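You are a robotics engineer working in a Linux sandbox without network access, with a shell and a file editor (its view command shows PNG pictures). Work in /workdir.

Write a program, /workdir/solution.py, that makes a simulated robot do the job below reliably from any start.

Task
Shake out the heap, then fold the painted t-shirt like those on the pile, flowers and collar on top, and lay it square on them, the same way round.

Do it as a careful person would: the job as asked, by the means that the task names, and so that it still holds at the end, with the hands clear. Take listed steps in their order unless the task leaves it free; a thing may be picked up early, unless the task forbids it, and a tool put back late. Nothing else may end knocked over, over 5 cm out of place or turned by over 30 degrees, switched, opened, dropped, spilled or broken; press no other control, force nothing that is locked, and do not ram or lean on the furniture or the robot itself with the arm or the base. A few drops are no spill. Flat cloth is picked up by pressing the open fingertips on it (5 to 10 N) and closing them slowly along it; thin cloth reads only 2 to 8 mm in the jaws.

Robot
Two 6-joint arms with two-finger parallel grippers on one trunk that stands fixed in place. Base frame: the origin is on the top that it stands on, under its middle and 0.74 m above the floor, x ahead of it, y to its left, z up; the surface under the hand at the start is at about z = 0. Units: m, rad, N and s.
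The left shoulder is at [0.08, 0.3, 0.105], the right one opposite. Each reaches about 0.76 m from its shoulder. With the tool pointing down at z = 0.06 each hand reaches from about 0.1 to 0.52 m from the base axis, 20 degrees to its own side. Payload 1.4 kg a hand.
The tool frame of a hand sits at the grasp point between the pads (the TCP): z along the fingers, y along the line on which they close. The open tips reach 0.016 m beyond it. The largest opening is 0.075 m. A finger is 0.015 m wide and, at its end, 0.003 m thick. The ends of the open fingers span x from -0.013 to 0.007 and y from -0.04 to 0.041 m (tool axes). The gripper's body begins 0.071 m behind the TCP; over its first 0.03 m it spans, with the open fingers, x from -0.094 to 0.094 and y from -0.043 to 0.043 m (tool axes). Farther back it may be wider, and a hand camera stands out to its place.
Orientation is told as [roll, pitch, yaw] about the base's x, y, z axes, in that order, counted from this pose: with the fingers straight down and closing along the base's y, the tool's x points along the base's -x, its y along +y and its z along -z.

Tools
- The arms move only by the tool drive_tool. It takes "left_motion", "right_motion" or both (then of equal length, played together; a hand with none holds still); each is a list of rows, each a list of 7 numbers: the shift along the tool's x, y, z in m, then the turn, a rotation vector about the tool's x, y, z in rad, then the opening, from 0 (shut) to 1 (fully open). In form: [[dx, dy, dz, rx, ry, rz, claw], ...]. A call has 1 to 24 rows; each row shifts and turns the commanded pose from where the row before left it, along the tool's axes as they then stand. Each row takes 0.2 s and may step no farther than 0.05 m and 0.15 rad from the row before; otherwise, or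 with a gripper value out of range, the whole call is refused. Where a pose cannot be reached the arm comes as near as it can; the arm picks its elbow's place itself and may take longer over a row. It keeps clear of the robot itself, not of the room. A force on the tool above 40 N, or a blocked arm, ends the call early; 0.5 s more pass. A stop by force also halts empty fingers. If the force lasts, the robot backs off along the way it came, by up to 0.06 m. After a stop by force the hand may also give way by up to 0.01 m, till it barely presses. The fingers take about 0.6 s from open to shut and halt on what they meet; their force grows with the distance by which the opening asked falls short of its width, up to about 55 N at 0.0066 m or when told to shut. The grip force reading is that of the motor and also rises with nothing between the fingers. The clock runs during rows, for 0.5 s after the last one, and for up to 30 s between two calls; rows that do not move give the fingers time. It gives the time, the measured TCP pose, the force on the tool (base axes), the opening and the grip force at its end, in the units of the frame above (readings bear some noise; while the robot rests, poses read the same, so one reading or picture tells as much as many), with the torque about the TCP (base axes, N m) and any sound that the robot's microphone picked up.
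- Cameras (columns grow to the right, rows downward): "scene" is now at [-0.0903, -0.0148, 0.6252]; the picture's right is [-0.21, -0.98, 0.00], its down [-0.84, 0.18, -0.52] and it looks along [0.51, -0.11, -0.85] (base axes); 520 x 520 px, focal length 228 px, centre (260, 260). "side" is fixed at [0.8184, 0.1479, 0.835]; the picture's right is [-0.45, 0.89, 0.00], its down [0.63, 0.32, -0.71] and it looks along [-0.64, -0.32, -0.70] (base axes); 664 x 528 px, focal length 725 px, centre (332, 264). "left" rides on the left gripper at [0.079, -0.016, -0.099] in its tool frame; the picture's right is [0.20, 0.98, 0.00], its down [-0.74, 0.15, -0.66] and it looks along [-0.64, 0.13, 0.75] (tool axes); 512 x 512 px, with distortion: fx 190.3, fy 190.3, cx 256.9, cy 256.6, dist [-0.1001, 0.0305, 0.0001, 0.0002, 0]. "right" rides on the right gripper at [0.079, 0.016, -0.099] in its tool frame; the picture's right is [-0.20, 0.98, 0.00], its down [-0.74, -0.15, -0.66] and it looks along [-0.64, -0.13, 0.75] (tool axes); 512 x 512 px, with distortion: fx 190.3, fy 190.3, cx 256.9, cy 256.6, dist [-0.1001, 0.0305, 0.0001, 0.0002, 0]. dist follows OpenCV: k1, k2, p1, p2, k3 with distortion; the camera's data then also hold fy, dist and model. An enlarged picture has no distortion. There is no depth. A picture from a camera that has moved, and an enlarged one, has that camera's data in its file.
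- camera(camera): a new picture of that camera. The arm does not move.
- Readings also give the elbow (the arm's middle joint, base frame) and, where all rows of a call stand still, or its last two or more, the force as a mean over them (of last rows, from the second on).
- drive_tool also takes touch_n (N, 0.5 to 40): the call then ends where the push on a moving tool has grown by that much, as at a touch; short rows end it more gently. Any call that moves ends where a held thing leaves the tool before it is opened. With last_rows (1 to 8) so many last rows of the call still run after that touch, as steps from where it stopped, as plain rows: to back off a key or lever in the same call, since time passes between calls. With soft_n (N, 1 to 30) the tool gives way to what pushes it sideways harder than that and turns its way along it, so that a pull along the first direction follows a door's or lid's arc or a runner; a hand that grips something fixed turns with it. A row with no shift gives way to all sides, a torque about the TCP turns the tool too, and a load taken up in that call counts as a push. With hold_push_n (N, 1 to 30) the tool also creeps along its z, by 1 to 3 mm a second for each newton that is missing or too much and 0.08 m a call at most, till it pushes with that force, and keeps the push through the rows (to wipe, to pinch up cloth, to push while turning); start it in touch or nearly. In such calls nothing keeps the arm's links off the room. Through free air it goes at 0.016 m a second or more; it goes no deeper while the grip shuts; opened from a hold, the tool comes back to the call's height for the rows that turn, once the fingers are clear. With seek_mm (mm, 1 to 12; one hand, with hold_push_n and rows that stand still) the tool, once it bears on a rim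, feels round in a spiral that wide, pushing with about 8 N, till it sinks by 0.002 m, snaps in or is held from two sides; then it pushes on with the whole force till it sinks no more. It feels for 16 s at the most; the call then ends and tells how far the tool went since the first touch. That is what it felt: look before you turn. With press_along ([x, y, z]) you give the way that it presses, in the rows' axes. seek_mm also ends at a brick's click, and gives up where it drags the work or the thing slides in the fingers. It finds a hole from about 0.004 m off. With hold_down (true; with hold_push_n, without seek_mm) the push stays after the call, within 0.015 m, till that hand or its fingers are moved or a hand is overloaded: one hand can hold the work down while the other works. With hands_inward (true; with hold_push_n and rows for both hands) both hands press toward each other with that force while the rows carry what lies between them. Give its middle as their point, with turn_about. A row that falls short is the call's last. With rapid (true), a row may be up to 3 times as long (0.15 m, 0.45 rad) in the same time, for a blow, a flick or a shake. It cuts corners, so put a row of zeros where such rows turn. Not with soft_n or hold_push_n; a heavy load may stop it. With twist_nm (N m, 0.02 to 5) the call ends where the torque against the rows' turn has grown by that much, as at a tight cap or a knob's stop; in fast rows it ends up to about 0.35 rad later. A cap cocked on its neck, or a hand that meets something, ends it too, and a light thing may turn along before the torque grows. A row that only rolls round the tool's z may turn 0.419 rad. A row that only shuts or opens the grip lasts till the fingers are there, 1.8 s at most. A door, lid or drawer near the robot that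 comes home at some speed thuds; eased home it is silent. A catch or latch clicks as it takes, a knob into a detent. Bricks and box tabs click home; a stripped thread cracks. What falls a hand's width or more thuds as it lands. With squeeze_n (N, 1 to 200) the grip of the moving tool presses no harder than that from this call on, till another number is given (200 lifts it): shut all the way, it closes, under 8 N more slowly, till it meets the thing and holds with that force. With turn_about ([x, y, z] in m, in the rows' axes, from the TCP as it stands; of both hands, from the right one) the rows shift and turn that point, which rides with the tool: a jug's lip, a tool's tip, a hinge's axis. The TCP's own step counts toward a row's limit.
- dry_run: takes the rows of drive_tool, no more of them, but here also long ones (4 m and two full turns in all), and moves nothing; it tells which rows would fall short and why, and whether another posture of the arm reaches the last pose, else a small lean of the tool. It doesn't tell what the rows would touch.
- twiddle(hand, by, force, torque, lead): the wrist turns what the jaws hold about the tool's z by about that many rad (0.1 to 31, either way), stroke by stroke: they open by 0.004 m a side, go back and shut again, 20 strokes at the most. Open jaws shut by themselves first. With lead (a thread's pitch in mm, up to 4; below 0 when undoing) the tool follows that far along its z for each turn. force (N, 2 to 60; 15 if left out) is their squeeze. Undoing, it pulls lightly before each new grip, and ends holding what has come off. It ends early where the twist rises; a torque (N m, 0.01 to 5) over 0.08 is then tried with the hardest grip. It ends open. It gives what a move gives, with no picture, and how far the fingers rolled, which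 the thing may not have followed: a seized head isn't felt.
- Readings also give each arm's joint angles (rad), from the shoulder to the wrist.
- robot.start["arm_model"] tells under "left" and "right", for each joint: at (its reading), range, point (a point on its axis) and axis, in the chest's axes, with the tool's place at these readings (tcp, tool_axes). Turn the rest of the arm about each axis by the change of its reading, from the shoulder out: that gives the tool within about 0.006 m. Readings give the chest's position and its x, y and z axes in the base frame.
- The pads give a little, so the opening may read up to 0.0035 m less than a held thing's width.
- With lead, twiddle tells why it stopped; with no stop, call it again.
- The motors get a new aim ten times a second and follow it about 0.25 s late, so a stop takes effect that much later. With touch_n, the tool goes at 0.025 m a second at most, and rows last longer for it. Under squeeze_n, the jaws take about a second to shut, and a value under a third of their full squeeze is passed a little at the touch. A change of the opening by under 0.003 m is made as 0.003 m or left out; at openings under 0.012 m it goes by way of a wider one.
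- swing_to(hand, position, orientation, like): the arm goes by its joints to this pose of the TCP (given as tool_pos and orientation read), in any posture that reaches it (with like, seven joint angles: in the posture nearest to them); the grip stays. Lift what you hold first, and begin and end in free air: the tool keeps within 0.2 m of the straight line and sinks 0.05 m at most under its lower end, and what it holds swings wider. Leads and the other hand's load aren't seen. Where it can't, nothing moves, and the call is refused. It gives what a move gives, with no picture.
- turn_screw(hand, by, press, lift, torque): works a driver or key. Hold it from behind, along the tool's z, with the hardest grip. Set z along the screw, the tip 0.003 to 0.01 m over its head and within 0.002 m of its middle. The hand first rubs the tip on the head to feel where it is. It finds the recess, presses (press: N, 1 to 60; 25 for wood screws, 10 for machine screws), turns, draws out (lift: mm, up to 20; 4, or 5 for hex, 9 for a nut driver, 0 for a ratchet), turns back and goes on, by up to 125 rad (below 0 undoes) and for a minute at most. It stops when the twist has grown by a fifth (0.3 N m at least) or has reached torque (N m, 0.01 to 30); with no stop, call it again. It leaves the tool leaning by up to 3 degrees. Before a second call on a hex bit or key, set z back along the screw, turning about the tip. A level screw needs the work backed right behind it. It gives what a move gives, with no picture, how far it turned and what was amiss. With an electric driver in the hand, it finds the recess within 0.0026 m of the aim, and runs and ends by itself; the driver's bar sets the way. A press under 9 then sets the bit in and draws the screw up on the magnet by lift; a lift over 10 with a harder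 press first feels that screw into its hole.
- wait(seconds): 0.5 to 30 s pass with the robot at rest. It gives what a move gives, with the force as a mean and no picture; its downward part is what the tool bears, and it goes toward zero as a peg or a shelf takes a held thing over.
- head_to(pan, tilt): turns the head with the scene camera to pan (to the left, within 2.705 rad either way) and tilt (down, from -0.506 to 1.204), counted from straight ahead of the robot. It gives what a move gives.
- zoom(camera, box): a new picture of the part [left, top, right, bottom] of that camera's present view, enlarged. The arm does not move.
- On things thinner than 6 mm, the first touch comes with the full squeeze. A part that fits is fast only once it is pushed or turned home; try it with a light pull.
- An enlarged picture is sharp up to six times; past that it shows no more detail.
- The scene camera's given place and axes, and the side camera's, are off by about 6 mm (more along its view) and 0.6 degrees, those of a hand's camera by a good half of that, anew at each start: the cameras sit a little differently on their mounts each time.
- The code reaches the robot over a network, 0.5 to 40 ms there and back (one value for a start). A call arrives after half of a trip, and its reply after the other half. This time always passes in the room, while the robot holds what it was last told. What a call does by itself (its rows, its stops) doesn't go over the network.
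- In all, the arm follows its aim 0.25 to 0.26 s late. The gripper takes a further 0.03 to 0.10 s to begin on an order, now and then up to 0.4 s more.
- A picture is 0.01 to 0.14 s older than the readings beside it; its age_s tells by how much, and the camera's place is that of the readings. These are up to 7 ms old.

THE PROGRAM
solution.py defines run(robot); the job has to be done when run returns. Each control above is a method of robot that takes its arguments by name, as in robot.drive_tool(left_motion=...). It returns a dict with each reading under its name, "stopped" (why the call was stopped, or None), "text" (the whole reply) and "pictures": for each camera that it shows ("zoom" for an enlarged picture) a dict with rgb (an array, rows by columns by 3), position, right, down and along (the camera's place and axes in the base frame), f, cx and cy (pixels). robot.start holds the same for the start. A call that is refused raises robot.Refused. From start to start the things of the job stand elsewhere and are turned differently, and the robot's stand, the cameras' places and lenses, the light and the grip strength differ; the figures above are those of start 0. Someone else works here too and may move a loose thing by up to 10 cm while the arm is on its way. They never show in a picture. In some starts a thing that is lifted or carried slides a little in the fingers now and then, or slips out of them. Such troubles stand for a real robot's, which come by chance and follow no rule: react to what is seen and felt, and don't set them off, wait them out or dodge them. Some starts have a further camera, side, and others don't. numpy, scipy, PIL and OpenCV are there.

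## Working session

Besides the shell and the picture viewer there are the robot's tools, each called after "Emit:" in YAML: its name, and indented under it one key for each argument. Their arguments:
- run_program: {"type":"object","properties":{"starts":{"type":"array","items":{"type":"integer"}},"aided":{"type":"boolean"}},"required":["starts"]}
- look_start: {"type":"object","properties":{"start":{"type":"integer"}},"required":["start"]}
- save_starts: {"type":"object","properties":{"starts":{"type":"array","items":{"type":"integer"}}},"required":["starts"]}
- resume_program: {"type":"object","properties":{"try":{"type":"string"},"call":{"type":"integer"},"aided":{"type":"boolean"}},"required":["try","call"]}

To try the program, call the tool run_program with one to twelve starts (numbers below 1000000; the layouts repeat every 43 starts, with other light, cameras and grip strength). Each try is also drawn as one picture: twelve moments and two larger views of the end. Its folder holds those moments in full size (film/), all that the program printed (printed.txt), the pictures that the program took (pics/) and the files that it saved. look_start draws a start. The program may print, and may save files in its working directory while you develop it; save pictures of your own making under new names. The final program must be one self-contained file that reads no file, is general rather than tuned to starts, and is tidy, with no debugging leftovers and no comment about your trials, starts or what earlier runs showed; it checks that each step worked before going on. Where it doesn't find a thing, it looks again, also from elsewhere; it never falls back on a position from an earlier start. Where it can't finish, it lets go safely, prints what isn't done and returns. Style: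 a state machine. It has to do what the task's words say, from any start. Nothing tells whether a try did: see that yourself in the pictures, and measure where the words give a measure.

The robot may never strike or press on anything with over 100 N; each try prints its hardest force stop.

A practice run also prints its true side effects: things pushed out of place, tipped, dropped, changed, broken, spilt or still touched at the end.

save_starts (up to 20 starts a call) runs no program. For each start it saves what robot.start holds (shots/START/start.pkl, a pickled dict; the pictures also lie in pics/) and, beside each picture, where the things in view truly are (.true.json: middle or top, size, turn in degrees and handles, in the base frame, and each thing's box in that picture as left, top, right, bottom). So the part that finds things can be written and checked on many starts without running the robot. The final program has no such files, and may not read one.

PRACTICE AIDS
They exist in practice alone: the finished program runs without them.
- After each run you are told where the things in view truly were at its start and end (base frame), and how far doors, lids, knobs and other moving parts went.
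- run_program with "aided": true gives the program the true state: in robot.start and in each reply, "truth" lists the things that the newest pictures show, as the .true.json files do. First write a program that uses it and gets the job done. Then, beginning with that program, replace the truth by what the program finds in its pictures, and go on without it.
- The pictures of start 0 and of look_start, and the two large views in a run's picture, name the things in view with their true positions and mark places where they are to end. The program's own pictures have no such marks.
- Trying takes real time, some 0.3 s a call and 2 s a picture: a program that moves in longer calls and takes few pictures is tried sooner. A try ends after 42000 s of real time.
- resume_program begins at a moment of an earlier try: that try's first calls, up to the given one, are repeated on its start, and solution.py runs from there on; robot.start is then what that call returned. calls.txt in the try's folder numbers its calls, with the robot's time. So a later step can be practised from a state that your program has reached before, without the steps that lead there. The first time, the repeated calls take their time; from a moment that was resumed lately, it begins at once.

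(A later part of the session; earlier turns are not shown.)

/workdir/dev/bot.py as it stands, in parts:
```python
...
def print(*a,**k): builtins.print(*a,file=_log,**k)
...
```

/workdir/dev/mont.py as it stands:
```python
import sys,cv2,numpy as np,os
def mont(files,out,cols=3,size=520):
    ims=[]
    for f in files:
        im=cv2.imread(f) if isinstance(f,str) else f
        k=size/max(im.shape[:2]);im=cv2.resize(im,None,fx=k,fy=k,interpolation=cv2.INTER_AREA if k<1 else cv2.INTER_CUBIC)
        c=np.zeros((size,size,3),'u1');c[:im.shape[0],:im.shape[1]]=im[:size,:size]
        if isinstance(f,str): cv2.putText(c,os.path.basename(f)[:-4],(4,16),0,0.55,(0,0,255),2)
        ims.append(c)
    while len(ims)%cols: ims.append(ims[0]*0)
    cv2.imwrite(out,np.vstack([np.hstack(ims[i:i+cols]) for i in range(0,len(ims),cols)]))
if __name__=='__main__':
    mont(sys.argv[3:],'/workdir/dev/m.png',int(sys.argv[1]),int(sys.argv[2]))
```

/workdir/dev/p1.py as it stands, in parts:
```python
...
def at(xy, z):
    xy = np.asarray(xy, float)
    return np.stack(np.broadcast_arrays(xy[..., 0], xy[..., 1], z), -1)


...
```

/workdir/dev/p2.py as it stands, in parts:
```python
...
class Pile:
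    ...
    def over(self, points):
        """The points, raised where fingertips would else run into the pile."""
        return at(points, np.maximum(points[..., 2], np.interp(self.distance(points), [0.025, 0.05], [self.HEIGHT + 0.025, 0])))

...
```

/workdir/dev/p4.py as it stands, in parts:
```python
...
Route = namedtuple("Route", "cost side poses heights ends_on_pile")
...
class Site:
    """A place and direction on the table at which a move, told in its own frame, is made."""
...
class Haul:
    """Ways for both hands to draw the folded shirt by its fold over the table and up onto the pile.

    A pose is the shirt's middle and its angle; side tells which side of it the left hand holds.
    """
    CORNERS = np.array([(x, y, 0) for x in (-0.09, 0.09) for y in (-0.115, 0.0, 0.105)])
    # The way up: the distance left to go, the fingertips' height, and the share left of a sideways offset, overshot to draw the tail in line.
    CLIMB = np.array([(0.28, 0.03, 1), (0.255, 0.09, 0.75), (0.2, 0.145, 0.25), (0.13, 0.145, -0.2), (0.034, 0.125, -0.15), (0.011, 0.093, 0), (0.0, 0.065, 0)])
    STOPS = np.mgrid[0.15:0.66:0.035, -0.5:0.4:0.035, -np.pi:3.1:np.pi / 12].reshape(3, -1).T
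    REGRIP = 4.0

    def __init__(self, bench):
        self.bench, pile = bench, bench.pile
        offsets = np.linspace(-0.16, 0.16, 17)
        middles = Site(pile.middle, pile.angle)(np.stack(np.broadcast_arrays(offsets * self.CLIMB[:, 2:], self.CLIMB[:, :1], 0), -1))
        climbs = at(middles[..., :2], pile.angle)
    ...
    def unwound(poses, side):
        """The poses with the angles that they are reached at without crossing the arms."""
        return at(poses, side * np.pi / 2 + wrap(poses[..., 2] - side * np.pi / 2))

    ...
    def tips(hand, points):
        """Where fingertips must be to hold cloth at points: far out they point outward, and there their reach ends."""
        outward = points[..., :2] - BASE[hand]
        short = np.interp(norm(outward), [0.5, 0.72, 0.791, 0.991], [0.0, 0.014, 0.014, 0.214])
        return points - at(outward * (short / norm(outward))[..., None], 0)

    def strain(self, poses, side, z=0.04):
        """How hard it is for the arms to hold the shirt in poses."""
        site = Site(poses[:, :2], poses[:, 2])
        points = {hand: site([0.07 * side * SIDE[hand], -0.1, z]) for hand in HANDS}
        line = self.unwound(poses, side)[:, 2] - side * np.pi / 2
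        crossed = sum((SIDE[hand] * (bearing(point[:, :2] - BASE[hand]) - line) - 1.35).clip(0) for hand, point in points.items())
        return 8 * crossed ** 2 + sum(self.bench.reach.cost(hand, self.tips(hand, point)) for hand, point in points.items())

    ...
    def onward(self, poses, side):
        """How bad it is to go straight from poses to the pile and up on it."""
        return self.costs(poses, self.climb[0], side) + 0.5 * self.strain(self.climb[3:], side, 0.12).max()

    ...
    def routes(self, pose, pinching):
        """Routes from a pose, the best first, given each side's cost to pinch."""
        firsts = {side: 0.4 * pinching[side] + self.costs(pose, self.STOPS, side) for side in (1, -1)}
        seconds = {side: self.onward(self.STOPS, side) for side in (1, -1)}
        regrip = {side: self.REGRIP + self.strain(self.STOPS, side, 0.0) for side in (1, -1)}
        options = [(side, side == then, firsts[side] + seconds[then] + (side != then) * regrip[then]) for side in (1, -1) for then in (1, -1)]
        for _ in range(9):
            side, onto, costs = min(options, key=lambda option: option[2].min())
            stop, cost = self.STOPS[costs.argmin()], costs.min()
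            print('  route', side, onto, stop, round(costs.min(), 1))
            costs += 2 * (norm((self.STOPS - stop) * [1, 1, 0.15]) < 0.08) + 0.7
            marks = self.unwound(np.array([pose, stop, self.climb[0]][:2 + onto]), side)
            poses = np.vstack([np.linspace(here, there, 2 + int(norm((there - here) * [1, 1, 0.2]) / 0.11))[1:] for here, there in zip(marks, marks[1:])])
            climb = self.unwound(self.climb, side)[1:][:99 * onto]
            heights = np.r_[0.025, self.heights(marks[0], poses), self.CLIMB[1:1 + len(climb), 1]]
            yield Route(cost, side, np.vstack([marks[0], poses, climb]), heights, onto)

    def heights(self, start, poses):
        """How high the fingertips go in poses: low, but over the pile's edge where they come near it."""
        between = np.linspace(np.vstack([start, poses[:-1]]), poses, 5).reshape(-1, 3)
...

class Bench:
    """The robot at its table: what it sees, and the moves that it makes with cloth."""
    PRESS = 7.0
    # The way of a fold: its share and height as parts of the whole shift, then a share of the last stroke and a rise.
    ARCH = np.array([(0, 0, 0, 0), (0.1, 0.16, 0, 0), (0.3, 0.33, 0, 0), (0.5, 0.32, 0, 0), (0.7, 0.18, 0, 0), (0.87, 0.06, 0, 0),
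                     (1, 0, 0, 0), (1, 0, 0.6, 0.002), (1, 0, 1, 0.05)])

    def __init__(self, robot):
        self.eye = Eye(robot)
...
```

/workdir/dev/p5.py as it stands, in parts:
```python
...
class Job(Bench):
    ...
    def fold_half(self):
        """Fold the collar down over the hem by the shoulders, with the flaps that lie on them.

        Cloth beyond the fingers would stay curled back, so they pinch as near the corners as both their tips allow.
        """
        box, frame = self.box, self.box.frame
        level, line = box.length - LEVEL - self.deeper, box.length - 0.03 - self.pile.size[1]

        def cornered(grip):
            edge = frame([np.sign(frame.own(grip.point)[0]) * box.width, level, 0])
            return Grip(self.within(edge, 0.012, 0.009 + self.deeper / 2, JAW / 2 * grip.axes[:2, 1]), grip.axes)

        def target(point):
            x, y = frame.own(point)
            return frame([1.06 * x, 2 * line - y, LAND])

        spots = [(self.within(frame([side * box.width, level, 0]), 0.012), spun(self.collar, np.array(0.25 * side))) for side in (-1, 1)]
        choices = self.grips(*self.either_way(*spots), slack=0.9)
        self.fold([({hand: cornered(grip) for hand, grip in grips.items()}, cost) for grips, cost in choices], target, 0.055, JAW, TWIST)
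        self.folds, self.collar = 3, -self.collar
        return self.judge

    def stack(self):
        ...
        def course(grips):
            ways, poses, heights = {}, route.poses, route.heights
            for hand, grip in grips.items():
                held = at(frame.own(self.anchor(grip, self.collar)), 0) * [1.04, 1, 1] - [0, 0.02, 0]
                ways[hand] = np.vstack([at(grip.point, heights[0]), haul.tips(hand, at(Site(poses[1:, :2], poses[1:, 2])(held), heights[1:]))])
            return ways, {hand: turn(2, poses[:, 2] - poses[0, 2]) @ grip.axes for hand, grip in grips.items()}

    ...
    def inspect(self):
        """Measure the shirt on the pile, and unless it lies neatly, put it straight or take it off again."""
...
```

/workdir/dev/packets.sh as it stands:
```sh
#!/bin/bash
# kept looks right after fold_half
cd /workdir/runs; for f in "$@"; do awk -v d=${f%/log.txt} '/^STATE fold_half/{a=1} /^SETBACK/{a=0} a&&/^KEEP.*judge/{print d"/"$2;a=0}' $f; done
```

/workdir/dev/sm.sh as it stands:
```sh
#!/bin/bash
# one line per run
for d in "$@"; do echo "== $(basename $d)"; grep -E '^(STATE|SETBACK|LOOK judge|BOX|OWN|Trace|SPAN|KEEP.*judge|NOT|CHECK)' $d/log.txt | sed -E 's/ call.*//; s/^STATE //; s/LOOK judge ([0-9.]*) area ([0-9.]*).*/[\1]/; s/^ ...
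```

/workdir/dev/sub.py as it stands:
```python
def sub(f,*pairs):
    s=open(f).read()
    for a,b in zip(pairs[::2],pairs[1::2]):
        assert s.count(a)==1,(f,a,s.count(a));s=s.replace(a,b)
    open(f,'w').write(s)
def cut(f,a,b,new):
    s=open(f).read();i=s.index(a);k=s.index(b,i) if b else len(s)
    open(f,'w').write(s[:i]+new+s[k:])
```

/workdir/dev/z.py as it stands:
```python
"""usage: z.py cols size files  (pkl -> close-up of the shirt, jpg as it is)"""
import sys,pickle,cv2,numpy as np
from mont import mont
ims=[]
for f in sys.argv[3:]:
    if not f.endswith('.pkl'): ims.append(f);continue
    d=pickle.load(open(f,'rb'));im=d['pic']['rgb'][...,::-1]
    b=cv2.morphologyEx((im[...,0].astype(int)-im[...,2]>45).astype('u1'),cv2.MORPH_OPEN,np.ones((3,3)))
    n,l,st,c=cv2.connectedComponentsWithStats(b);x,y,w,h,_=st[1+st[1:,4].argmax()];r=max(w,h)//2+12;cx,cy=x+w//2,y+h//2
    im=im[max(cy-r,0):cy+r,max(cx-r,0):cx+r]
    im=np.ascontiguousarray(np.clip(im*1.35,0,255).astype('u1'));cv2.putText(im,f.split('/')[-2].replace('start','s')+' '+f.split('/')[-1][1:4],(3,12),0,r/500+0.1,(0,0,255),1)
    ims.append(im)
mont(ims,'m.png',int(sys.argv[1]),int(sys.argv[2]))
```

View /workdir/dev/m.png

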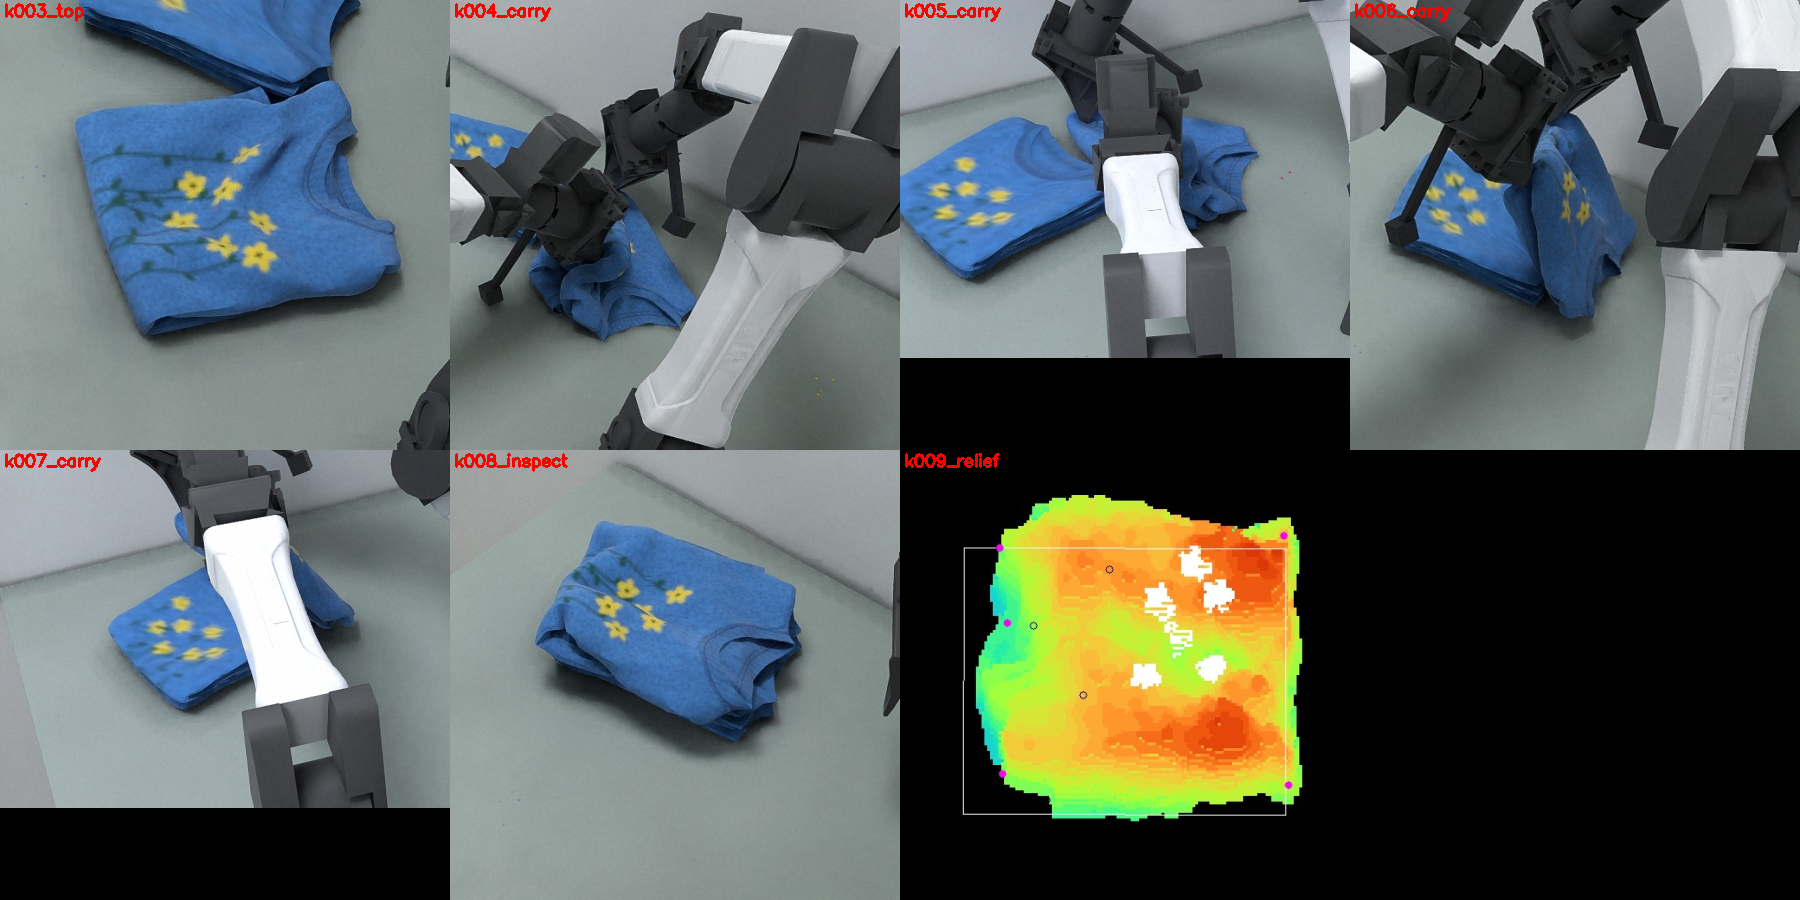

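```bash
cd /workdir/runs; ls -d 029* 039* 04[7-9]* 05[0-3]* 062* 069* 07[01]*; ls 029*/k* 039*/k* 04[7-9]*/k*jpg 05[0-3]*/k*jpg 062*/k*jpg 069*/k*jpg 07[01]*/k*jpg | grep jpg | tr '\n' ' '
```

```text
029_start21
039_start21
047_start21
048_start21
049_start21
050_start21
051_start21
052_start21
053_start21
062_start8
069_start13
070_start17
071_start8
029_start21/k001_fold_half.jpg 029_start21/k002_cams.jpg 029_start21/k003_cams.jpg 029_start21/k004_stack.jpg 039_start21/k001_judge.jpg 039_start21/k002_cams.jpg 039_start21/k003_carry.jpg 039_start21/k004_near.jpg 039_start21/k005_cams.jpg 039_start21/k006_inspect.jpg 047_start21/k001_judge.jpg 047_start21/k002_near.jpg 047_start21/k003_judge.jpg 048_start21/k001_judge.jpg 048_start21/k002_near.jpg 048_start21/k003_near.jpg 048_start21/k004_inspect.jpg 049_start21/k001_judge.jpg 049_start21/k002_near.jpg 049_start21/k003_near.jpg 049_start21/k004_inspect.jpg 050_start21/k001_judge.jpg 050_start21/k002_near.jpg 050_start21/k003_near.jpg 050_start21/k004_inspect.jpg 051_start21/k001_judge.jpg 051_start21/k002_near.jpg 051_start21/k003_near.jpg 051_start21/k004_inspect.jpg 052_start21/k001_judge.jpg 052_start21/k002_inspect.jpg 053_start21/k001_judge.jpg 053_start21/k002_inspect.jpg 062_start8/k001_judge.jpg 062_start8/k002_inspect.jpg 069_start13/k001_judge.jpg 069_start13/k002_top.jpg 069_start13/k003_inspect.jpg 070_start17/k001_judge.jpg 070_start17/k002_top.jpg 070_start17/k003_inspect.jpg 071_start8/k001_judge.jpg 071_start8/k002_top.jpg 071_start8/k003_inspect.jpg 
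```

```bash
cd /workdir/dev; R=../runs; python3 z.py 5 370 $R/039_start21/k003_carry.jpg $R/039_start21/k004_near.jpg $R/039_start21/k006_inspect.jpg $R/05[23]*/k002_inspect.jpg $R/062*/k002_inspect.jpg $R/069*/k003_inspect.jpg $R/07[01]*/k003_inspect.jpg $R/089_start{0,14,19,21}/k*inspect.jpg $R/08[3-6]*/k*inspect.jpg
```

```text
(no output)
```

View /workdir/dev/m.png

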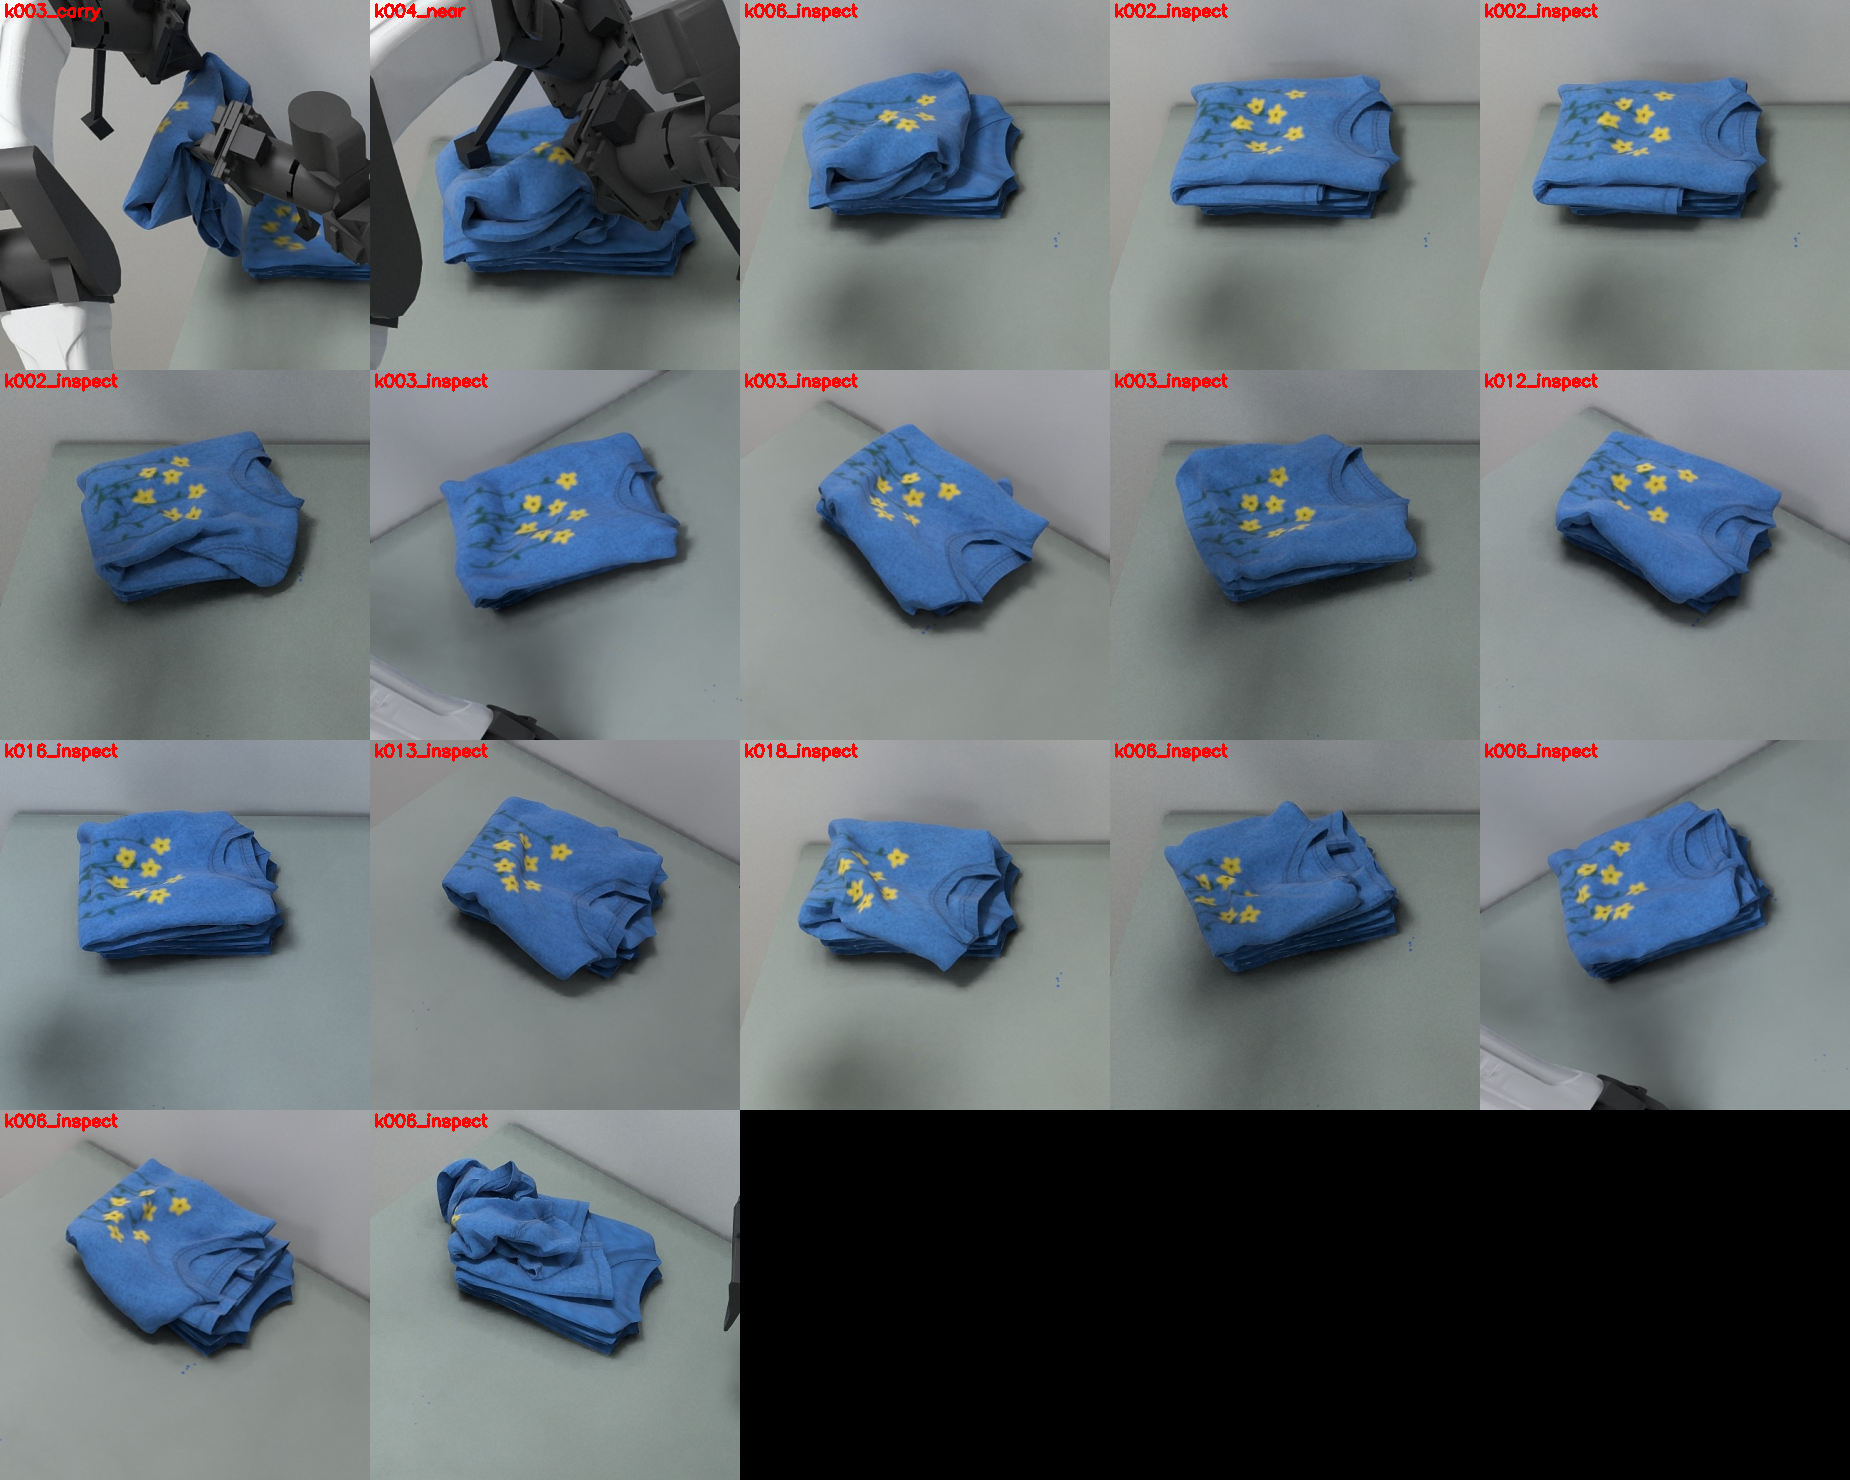

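```bash
cd /workdir/dev && python3 - <<'E'
from sub import *
cut('p4.py','''            climb = self.unwound(self.climb, side)[1:]''','class Bench:','''            climb = self.unwound(self.climb, side)[1:][:99 * onto]
            heights = np.r_[0.025, np.full(len(poses), self.CLIMB[0, 1] if onto else 0.025), self.CLIMB[1:1 + len(climb), 1]]
            yield Route(cost, side, np.vstack([marks[0], poses, climb]), heights, onto)


''')
sub('p4.py','(0.28, 0.03, 1), (0.255, 0.09, 0.75), (0.2, 0.145, 0.25), (0.13, 0.145, -0.2), (0.034, 0.125, -0.15)','(0.28, 0.16, 1), (0.2, 0.17, 0.25), (0.12, 0.17, -0.2), (0.034, 0.125, -0.15)','self.strain(self.climb[3:], side, 0.12)','self.strain(self.climb[2:], side, 0.12)')
sub('p5.py','box.length - 0.03 - self.pile.size[1]','box.length - 0.043 - self.pile.size[1]','''haul.tips(hand, at(Site(poses[1:, :2], poses[1:, 2])(held), heights[1:]))])''','''self.pile.over(haul.tips(hand, at(Site(poses[1:, :2], poses[1:, 2])(held), heights[1:])))])''')
sub('p2.py','[self.HEIGHT + 0.025, 0]','[self.HEIGHT + 0.023, 0]')
E
./mk.sh e3.py e6.py; cd ../runs; L=$(../dev/packets.sh 08[89]*/log.txt 09*/log.txt); cd ../dev; python3 t64.py $L
```

```text
built
088_start9/k008_judge cost 3.8 tries 1 tail [-1, -8, -18] end [[-0.081, -0.108], [0.088, -0.086]]
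089_start0/k010_judge cost 6.3 tries 1 tail [42, 109, 139] end [[0.092, -0.1], [-0.071, -0.093]]
089_start12/k007_judge cost 5.6 tries 1 tail [25, 61, 76] end [[-0.063, -0.094], [0.075, -0.091]]
089_start14/k014_judge cost 3.6 tries 1 tail [25, 43, 48] end [[-0.071, -0.097], [0.084, -0.093]]
089_start18/k010_judge cost 7.7 tries 2 tail [26, 58, 63] end [[0.088, -0.097], [-0.067, -0.094]]
089_start19/k011_judge cost 7.0 tries 1 tail [42, 101, 114] end [[0.082, -0.098], [-0.069, -0.098]]
089_start21/k016_judge cost 4.3 tries 1 tail [18, 31, 35] end [[-0.06, -0.097], [0.077, -0.087]]
089_start23/k009_judge cost 2.4 tries 1 tail [23, 44, 40] end [[0.084, -0.096], [-0.073, -0.093]]
089_start3/k014_judge cost 1.1 tries 2 tail [-135, -148, -155] end [[0.025, 0.181], [0.139, 0.264]]
091_start1/k010_judge cost 7.5 tries 1 tail [49, 113, 83] end [[0.078, -0.1], [-0.068, -0.097]]
091_start16/k010_judge cost 8.7 tries 2 tail [50, 118, 121] end [[0.079, -0.1], [-0.066, -0.097]]
091_start9/k009_judge cost 3.5 tries 1 tail [1, -2, -8] end [[-0.07, -0.096], [0.076, -0.085]]
092_start1/k002_judge cost 4.3 tries 1 tail [46, 104, 95] end [[0.084, -0.099], [-0.074, -0.095]]
093_start9/k002_judge cost 5.2 tries 1 tail [1, -1, -6] end [[-0.07, -0.101], [0.076, -0.091]]
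094_start1/k002_judge cost 3.9 tries 1 tail [43, 89, 76] end [[0.083, -0.1], [-0.073, -0.097]]
```

Emit:
resume_program:
  try: "091_start1"
  call: 165
  aided: true

```text
start 1: the program ran to its end; ended at 357 s after 38 calls; force stops 0; side effects: none; picture: runs/095_start1/film.png
truly, at the start (base frame, m): painted t-shirt middle [0.253, -0.017, 0.028], its own corners (two of the hem, then the upper outer ends) [[0.199, 0.02, 0.002], [0.199, -0.072, 0.002], [0.219, -0.107, 0.001], [0.238, 0.075, 0.001]], the middle of its top edge [0.341, -0.069, 0.002], 20% lying open; folded blue t-shirt middle [0.513, -0.234, 0.031], turned 154.0 degrees; folded blue t-shirt middle [0.516, -0.242, 0.01], turned 151.0 degrees
truly, at the end (base frame, m): painted t-shirt middle [0.496, -0.217, 0.055], its own corners (two of the hem, then the upper outer ends) [[0.539, -0.316, 0.051], [0.399, -0.247, 0.047], [0.42, -0.238, 0.069], [0.491, -0.277, 0.046]], the middle of its top edge [0.44, -0.322, 0.043], 30% lying open; folded blue t-shirt middle [0.513, -0.234, 0.031], turned 154.0 degrees; folded blue t-shirt middle [0.516, -0.242, 0.01], turned 151.0 degrees
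```

```bash
cd /workdir/dev; ./sm.sh ../runs/095_start1; R=../runs/095_start1; python3 z.py 4 450 $R/k*top.jpg $R/k*carry.jpg $R/k*inspect.jpg $R/k*relief.jpg
```

```text
== 095_start1
[5.5] k1@166 BOX [ 0.248 -0.032] 15.0 [0.191 0.423 0.947 0.003] fold_half [] k2@175 BOX [ 0.3   -0.227] -175.0 [0.193 0.23  0.826 0.003] stack inspect OWN corners [[-53, -109, 51], [113, -104, 53], [131, 72, 44], [-74, 101, 71]] neck [27, 111, 43] hem,cuffs [[-59, 62, 51], [97, 62, 47], [82, 44, 69], [1, 48, 46]] top 0.089 est [4, -1, 0] CHECK flanks [[-88.0, 130.0], [-80.0, 115.0]] off [27. -8. -5. -2.] bulge [15. 14.  3.  5.] [ 1.4  1.   0.9 -0.2  0.8  0.6] REDO 
```

View /workdir/dev/m.png

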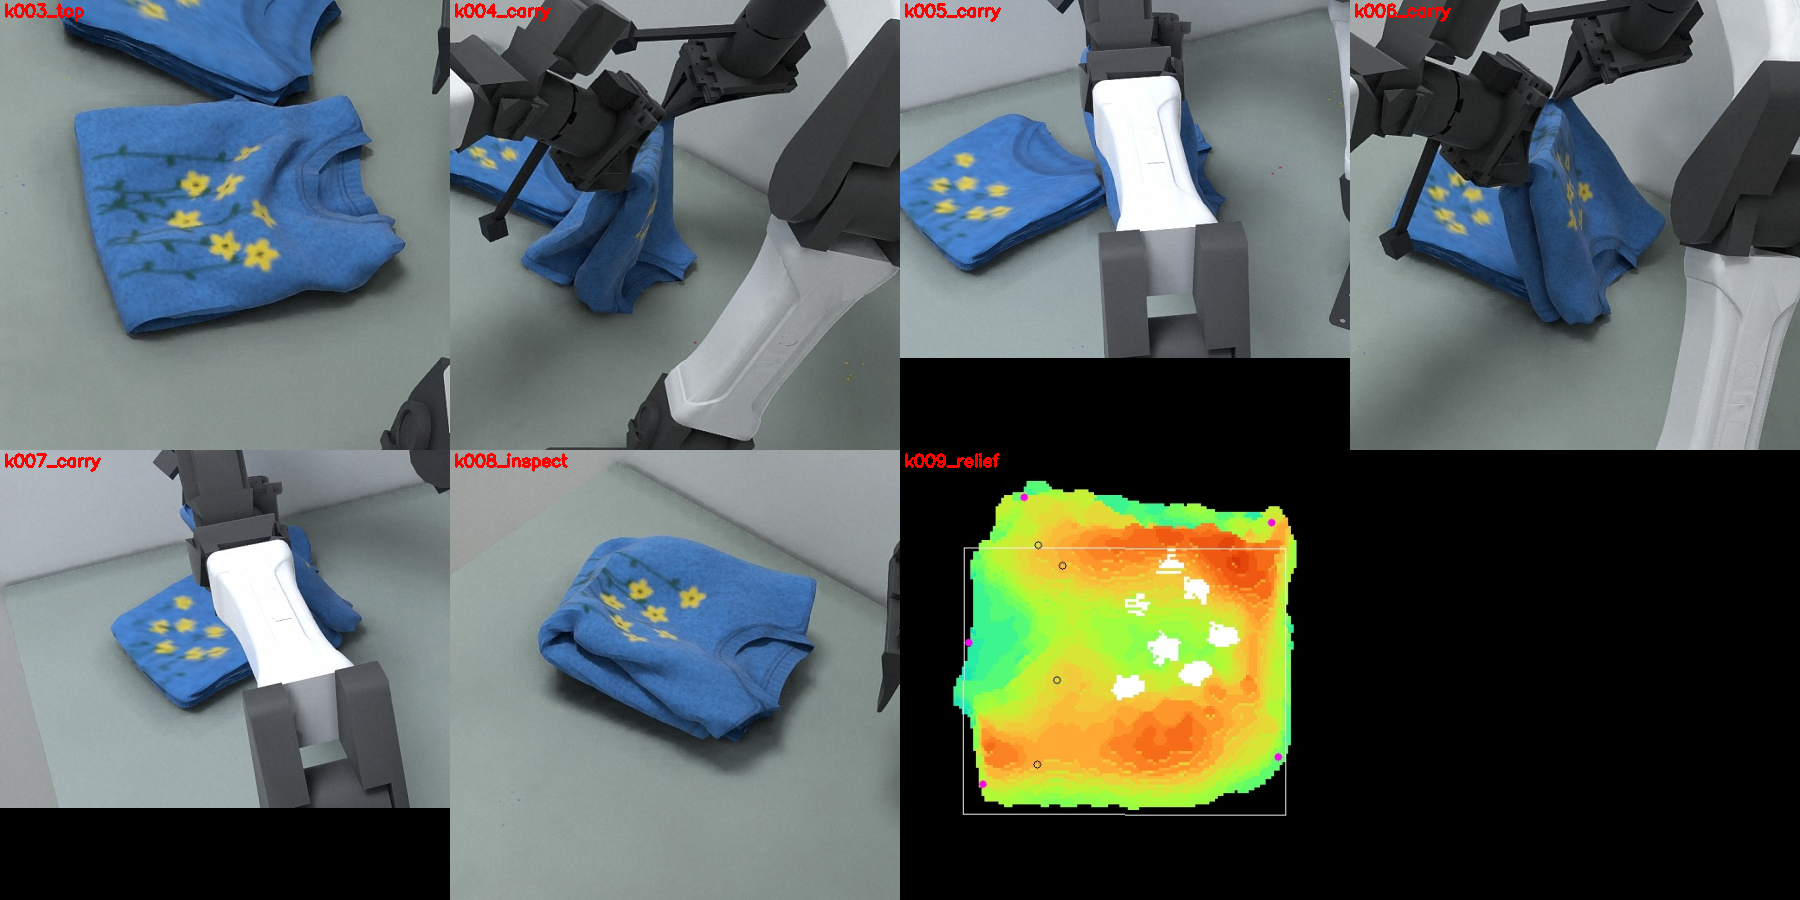

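```bash
cd /workdir/dev && sed -n '/STATE stack/,$p' ../runs/095_start1/log.txt | cut -c1-260; sed -n '/STATE stack/,$p' ../runs/094_start1/log.txt | cut -c1-260 | grep -E 'lag|PINCH'; uptime
```

```text
STATE stack call 176 t 317.1 wall 484
  route 1 True [ 0.22  -0.22   1.833] 6.9
  course 2.2 6.9 0.0 [[0.4, -0.2, -0.4], [0.1, 0.3, 1.1]]
  course 5.6 5.8 0.001 [[0.4, -0.1, -0.2], [0.0, -0.2, -1.5]]
  route 1 True [ 0.255 -0.22   1.309] 7.9
PINCH {'left': (array([ 0.217, -0.137]), array([ 0.38, -0.17, -0.41])), 'right': (array([ 0.365, -0.124]), array([0.14, 0.28, 1.12]))}
  [177 drive_tool wall 7 dt 7.3 t 324.4] L [0.2166, -0.1247, 0.0724] F[0.4, -3.0, 0.8] w 0.0385 R [0.3592, -0.1124, 0.0742] F[-0.1, -0.7, -0.7] w 0.0392
  [lag [ 0. -2. -4.] [ 2.  1. -1.] tip [ 0.217 -0.135  0.059] [ 0.364 -0.124  0.056] 0
  [178 drive_tool wall 24 dt 1.8 t 326.2] L [0.2161, -0.1268, 0.0176] F[0.3, 0.3, 10.0] w 0.0385 R [0.3614, -0.1111, 0.0283] F[0.8, 1.9, 15.4] w 0.0392
  [lag [ -6.  18. -31.] [-10.  -5. -27.] tip [ 0.216 -0.137  0.004] [ 0.366 -0.123  0.01 ] 0
  [179 drive_tool wall 56 dt 2.3 t 328.5] L [0.2213, -0.1248, 0.0173] F[-1.1, 2.1, 9.9] w 0.007 R [0.3561, -0.1183, 0.0279] F[-2.6, -2.1, 14.9] w 0.0047
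  [lag [-13.  18. -33.] [ -6.   2. -29.] tip [ 0.222 -0.135  0.003] [ 0.36  -0.131  0.01 ] 0
  [180 drive_tool wall 31 dt 1.7 t 330.2] L [0.2215, -0.1253, 0.0344] F[0.4, -0.1, -0.6] w 0.0065 R [0.3566, -0.1141, 0.041] F[-0.6, -0.6, -0.6] w 0.002
  [lag [-4. -3.  5.] [6. 3. 2.] tip [ 0.222 -0.135  0.02 ] [ 0.361 -0.126  0.023] 0
  [181 drive_tool wall 67 dt 5.1 t 335.3] L [0.3298, -0.2597, 0.1689] F[-2.7, 4.9, -1.0] w 0.0058 R [0.4445, -0.3745, 0.1791] F[-4.2, 2.5, -2.6] w 0.002
  [lag [ 2.  0. -4.] [ 8. -2. -0.] tip [ 0.326 -0.278  0.164] [ 0.445 -0.381  0.16 ] 0
KEEP k004_carry 
KEEP k005_carry 
  [184 drive_tool wall 41 dt 3.0 t 338.3] L [0.4296, -0.1941, 0.1677] F[5.8, -6.1, 2.0] w 0.0058 R [0.5624, -0.2824, 0.1929] F[-7.5, 0.3, -5.2] w 0.002
  [lag [-0.  1.  7.] [ 7.  3. -1.] tip [ 0.43  -0.213  0.163] [ 0.566 -0.291  0.171] 0
KEEP k006_carry 
KEEP k007_carry 
  [187 drive_tool wall 30 dt 1.7 t 340.0] L [0.4724, -0.1179, 0.1395] F[-8.4, 4.0, -3.0] w 0.0056 R [0.5963, -0.2062, 0.1444] F[-5.3, 0.2, -0.4] w 0.002
  [lag [-1.  2. -0.] [ 7.  3. -0.] tip [ 0.471 -0.137  0.133] [ 0.603 -0.212  0.124] 0
  [188 drive_tool wall 25 dt 1.3 t 341.3] L [0.4837, -0.0877, 0.0779] F[3.3, -1.6, 0.6] w 0.0056 R [0.6154, -0.1737, 0.0934] F[1.0, 0.7, 0.8] w 0.002
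  [lag [ 0.  2. -4.] [ 1.  3. -8.] tip [ 0.482 -0.106  0.069] [ 0.619 -0.18   0.073] 0
  [189 drive_tool wall 103 dt 7.1 t 348.4] L [0.4826, -0.0538, 0.1224] F[6.0, -2.7, 0.5] w 0.0302 R [0.6025, -0.185, 0.1401] F[-6.8, 0.9, -3.4] w 0.0299
  [lag [0. 1. 5.] [-0. -0.  5.] tip [ 0.481 -0.071  0.113] [ 0.607 -0.191  0.12 ] 0
STATE inspect call 189 t 348.4 wall 877
  [190 drive_tool wall 2 dt 2.0 t 350.4] L [0.3128, 0.3027, 0.1743] F[3.7, -0.7, 2.0] w 0.0302 R [0.3522, -0.3829, 0.117] F[0.1, 0.1, -0.8] w 0.0299
  [lag [-1. -1. -0.] [-3. -0. -1.] tip [0.321 0.301 0.16 ] [ 0.35  -0.388  0.101] 0
FINAL {'name': 'painted t-shirt', 'centre': [0.496, -0.217, 0.055], 'corners': [[0.609, -0.159, 0.051], [0.457, -0.091, 0.053], [0.364, -0.241, 0.044], [0.535, -0.357, 0.071]], 'top_z': 0.089, 'own_corners': [[0.539, -0.316, 0.051], [0.399, -0.247, 0.047], [0.
OWN corners [[-53, -109, 51], [113, -104, 53], [131, 72, 44], [-74, 101, 71]] neck [27, 111, 43] hem,cuffs [[-59, 62, 51], [97, 62, 47], [82, 44, 69], [1, 48, 46]] top 0.089 est [4, -1, 0]
KEEP k008_inspect 191
  [192 head_to wall 1 dt 1.5 t 351.9]
  [195 head_to wall 1 dt 1.7 t 353.6]
  [198 head_to wall 2 dt 2.1 t 355.7]
  [201 head_to wall 1 dt 1.4 t 357.1]
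KEEP k009_relief 
CHECK flanks [[-88.0, 130.0], [-80.0, 115.0]] off [27. -8. -5. -2.] bulge [15. 14.  3.  5.] [ 1.4  1.   0.9 -0.2  0.8  0.6] REDO
END Sun Jan  3 10:47:16 2027
PINCH {'left': (array([ 0.207, -0.133]), array([ 0.36, -0.21, -0.5 ])), 'right': (array([ 0.353, -0.107]), array([ 0.26, -0.19, -0.62]))}
  [lag [-2. -2. -3.] [-0.  3. -2.] tip [ 0.209 -0.131  0.058] [ 0.354 -0.11   0.057] 0
  [lag [-10.  18. -32.] [-14.  -9. -29.] tip [ 0.208 -0.134  0.006] [ 0.356 -0.105  0.011] 0
  [lag [-18.  16. -35.] [ -4. -12. -29.] tip [ 0.215 -0.13   0.006] [ 0.344 -0.102  0.01 ] 0
  [lag [-8. -5.  3.] [ 9. -0.  4.] tip [ 0.213 -0.13   0.022] [ 0.344 -0.105  0.021] 0
  [lag [-11.  -1. -12.] [ 7. -7. -1.] tip [ 0.349 -0.34   0.037] [ 0.476 -0.411  0.026] 0
  [lag [ -7.   1. -11.] [ 6.  0. -1.] tip [ 0.432 -0.222  0.156] [ 0.564 -0.294  0.146] 0
  [lag [-3.  1.  4.] [ 8.  3. -0.] tip [ 0.47  -0.137  0.11 ] [ 0.599 -0.21   0.125] 0
  [lag [ -8.   1. -10.] [ 6.  1. -6.] tip [ 0.489 -0.105  0.079] [ 0.616 -0.176  0.071] 0
  [lag [-1.  2.  9.] [-0. -2.  7.] tip [ 0.482 -0.073  0.113] [ 0.603 -0.188  0.115] 0
  [lag [-3.  1. -1.] [ 1.  2. -2.] tip [0.323 0.299 0.161] [ 0.345 -0.391  0.102] 0
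 10:48:05 up  3:44,  0 users,  load average: 0.19, 0.08, 0.12
```

```bash
cd /workdir/dev && cat > t65.py <<'E'
import glob,re,sys
st=sys.argv[1]
for f in sorted(glob.glob('/workdir/runs/%s_start*/log.txt'%(sys.argv[2] if len(sys.argv)>2 else '*'))):
    L=open(f).read()
    for m in re.finditer(r'STATE %s.*?(?=\nSTATE|\Z)(\nSTATE inspect.*?(OWN.*?)\n)?'%st,L,re.S):
        seg=m[0].split('\nSTATE')[0]
        w=[re.findall(r' w ([\d.]+)',l) for l in seg.split('\n') if 'drive_tool' in l]
        w=['/'.join(str(round(float(x)*1e4)) for x in p) for p in w if p and float(p[0])<0.02]
        z=[re.findall(r'([-\d.]+) *\]',l.split('tip')[1]) for l in seg.split('\n') if '[lag' in l]
        z=min(z,key=lambda p:float(p[0])) if z else ''
        if w: print(f.split('/')[3],' '.join(w[:4]),z,(m[2] or '')[12:100])
E
python3 t65.py stack | tail -28; python3 t65.py fold_half '0[89]*' | tail -30
```

```text
049_start21 74 67 63 63 ['0.007'] 
050_start21 74/59 70/52 67/52 67/52 ['0.005', '0.007'] 
051_start21 78/59 74/52 70/48 70/48 ['0.004', '0.007'] 
052_start21 74/63 70/59 70/56 70/56 ['0.004', '0.007'] [[-82, -113, 64], [93, -120, 40], [92, 105, 46], [-97, 107, 50]] neck [-11, 116, 42] hem
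053_start21 74/63 70/44 67/44 67/44 ['0.004', '0.007'] [[-84, -113, 53], [87, -128, 41], [97, 100, 48], [-87, 104, 50]] neck [-6, 113, 43] hem,
054_start11 76/46 72/46 68/42 68/42 ['0.002', '0.005'] [[-87, -104, 60], [84, -106, 47], [102, 110, 53], [-70, 114, 47]] neck [13, 119, 39] hem
060_start13 44/74 43/68 43/62 43/62 ['0.002', '0.006'] [[89, -92, 46], [122, 117, 25], [-60, 142, 37], [-74, -93, 62]] neck [3, 124, 21] hem,cu
062_start8 78/70 75/60 70/60 70/60 ['0.004', '0.006'] [[-84, -100, 62], [84, -112, 75], [111, 89, 25], [-99, 120, 49]] neck [-11, 129, 30] hem
069_start13 44/47 43/46 42/44 42/43 ['0.003', '0.006'] [[96, -103, 47], [119, 114, 24], [-76, 127, 51], [-79, -99, 60]] neck [25, 121, 19] hem,
070_start17 74/62 66/59 62/51 62/51 ['0.011', '0.007'] [[79, -110, 57], [113, 89, 38], [-61, 110, 66], [-84, -110, 54]] neck [20, 115, 42] hem,
071_start8 65/73 60/70 39/68 39/68 ['0.006', '0.006'] [[-91, -113, 53], [91, -103, 50], [120, 105, 34], [-104, 80, 54]] neck [-10, 112, 43] he
078_start8 68/78 68/75 62/68 60/68 ['0.002', '0.006'] [[-64, -133, 61], [100, -104, 58], [81, 90, 44], [-62, 90, 50]] neck [-19, 50, 62] hem,c
079_start13 49/52 48/51 46/49 46/49 ['0.003', '0.006'] [[96, -87, 62], [107, 110, 54], [-96, 113, 47], [-77, -102, 68]] neck [-5, 119, 33] hem,
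080_start17 66/55 62/27 43/23 39/23 ['0.01', '0.007'] [[-78, -117, 49], [108, -98, 47], [67, 103, 50], [-104, 65, 46]] neck [13, 70, 51] hem,c
081_start1 63/50 56/43 50/40 29/18 ['0.009', '0.012'] [[-76, -132, 68], [75, -127, 59], [115, 49, 14], [-21, 72, 53]] neck [9, -53, 78] hem,cu
083_start8 70/81 65/78 62/73 62/73 ['0.005', '0.007'] [[-94, -116, 56], [85, -114, 50], [73, 102, 44], [-81, 95, 49]] neck [3, 52, 53] hem,cuf
084_start13 61/72 52/68 49/66 49/66 ['0.006', '0.006'] [[87, -101, 56], [83, 98, 46], [-79, 100, 48], [-90, -105, 59]] neck [-11, 81, 53] hem,c
085_start17 66/35 59/35 55/27 35/27 ['0.011', '0.007'] [[-81, -120, 58], [97, -120, 61], [98, 86, 46], [-88, 77, 50]] neck [11, 57, 55] hem,cuf
086_start1 63/63 49/41 45/34 43/25 ['0.005', '0.009'] [[-38, -179, 61], [71, -116, 41], [49, 72, 44], [-89, 4, 44]] neck [-14, -127, 90] hem,c
088_start9 62/83 27/79 27/74 27/74 ['0.004', '0.007'] [[119, -99, 52], [89, 83, 66], [-143, 28, 2], [-75, -123, 50]] neck [-3, 89, 43] hem,cuf
089_start0 67/67 61/61 61/58 51/61 ['0.01', '0.009'] [[-77, -113, 54], [109, -94, 43], [119, 81, 42], [-85, 99, 54]] neck [7, 103, 43] hem,cu
089_start14 74/46 70/40 64/36 64/36 ['0.004', '0.005'] [[-85, -122, 53], [99, -112, 51], [86, 99, 60], [-101, 65, 56]] neck [-19, 89, 43] hem,c
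089_start19 65/41 61/41 44/37 41/37 ['0.011', '0.009'] [[-83, -102, 59], [97, -136, 60], [148, 32, 33], [-34, 91, 67]] neck [65, 72, 44] hem,cu
089_start21 59/63 44/44 41/41 41/41 ['0.006', '0.009'] [[82, -120, 55], [136, 43, 39], [-54, 84, 61], [-88, -107, 55]] neck [51, 75, 54] hem,cu
091_start16 83/61 79/57 73/34 72/33 ['0.011', '0.007'] [[-79, -112, 58], [69, -121, 66], [125, 55, 48], [-60, 95, 62]] neck [39, 78, 43] hem,cu
091_start9 72/67 69/64 65/62 65/60 ['0.006', '0.005'] [[81, -94, 53], [87, 90, 65], [-108, 75, 50], [-83, -107, 54]] neck [-15, 93, 50] hem,cu
094_start1 49/52 49/49 45/49 45/47 ['0.006', '0.011'] [[-73, -117, 63], [104, -113, 51], [94, 89, 53], [-66, 87, 67]] neck [42, 84, 43] hem,cu
095_start1 70/47 65/20 58/20 58/20 ['0.003', '0.01'] [[-53, -109, 51], [113, -104, 53], [131, 72, 44], [-74, 101, 71]] neck [27, 111, 43] hem
080_start17 27/62 27/31 23/31 23/31 ['0.002', '0.008'] 
081_start1 54/50 50/49 49/47 36/47 ['0.006', '0.008'] 
082_start5 51/64 48/61 48/48 48/48 ['0.005', '0.002'] 
083_start8 65/57 26/31 26/31 26/31 ['0.004', '0.006'] 
084_start13 32/38 32/36 32/36 32/36 ['0.001', '0.006'] 
085_start17 27/31 27/31 27/31 27/31 ['0.002', '0.008'] 
086_start1 50/52 49/49 49/49 49/49 ['0.006', '0.004'] 
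087_start5 29/42 29/42 29/42 29/42 ['0.006', '0.001'] 
088_start9 29/41 27/40 27/40 27/41 ['0.004', '0.009'] 
089_start0 42/51 38/48 38/48 38/48 ['0.005', '0.008'] 
089_start12 49/44 24/43 24/43 24/43 ['0.003', '0.009'] 
089_start14 40/52 36/48 38/48 38/48 ['0.004', '0.009'] 
089_start18 43/40 43/40 43/40 43/40 ['0.004', '0.005'] 
089_start19 31/44 31/44 20/41 20/41 ['0.002', '0.007'] 
089_start2 35/35 23/35 23/35 23/35 ['0.006', '0.008'] 
089_start21 56/56 30/33 30/30 30/30 ['0.004', '0.013'] 
089_start23 27/19 27/19 27/19 27/19 ['0.002', '0.011'] 
089_start3 26/53 24/31 24/31 24/31 ['0.003', '0.009'] 
091_start1 29/34 27/32 25/32 25/32 ['0.001', '0.011'] 
091_start16 58/32 34/30 34/30 34/29 ['0.005', '0.006'] 
091_start9 30/31 29/27 29/27 29/27 ['0.004', '0.008'] 
092_start1 36/43 22/41 22/41 22/41 ['0.005', '0.011'] 
093_start9 43/45 27/40 27/27 27/27 ['0.005', '0.009'] 
094_start1 49/65 29/41 29/40 29/40 ['0.004', '0.011'] 
095_start1 50/61 29/56 29/52 29/52 ['0.005', '0.011'] 
```

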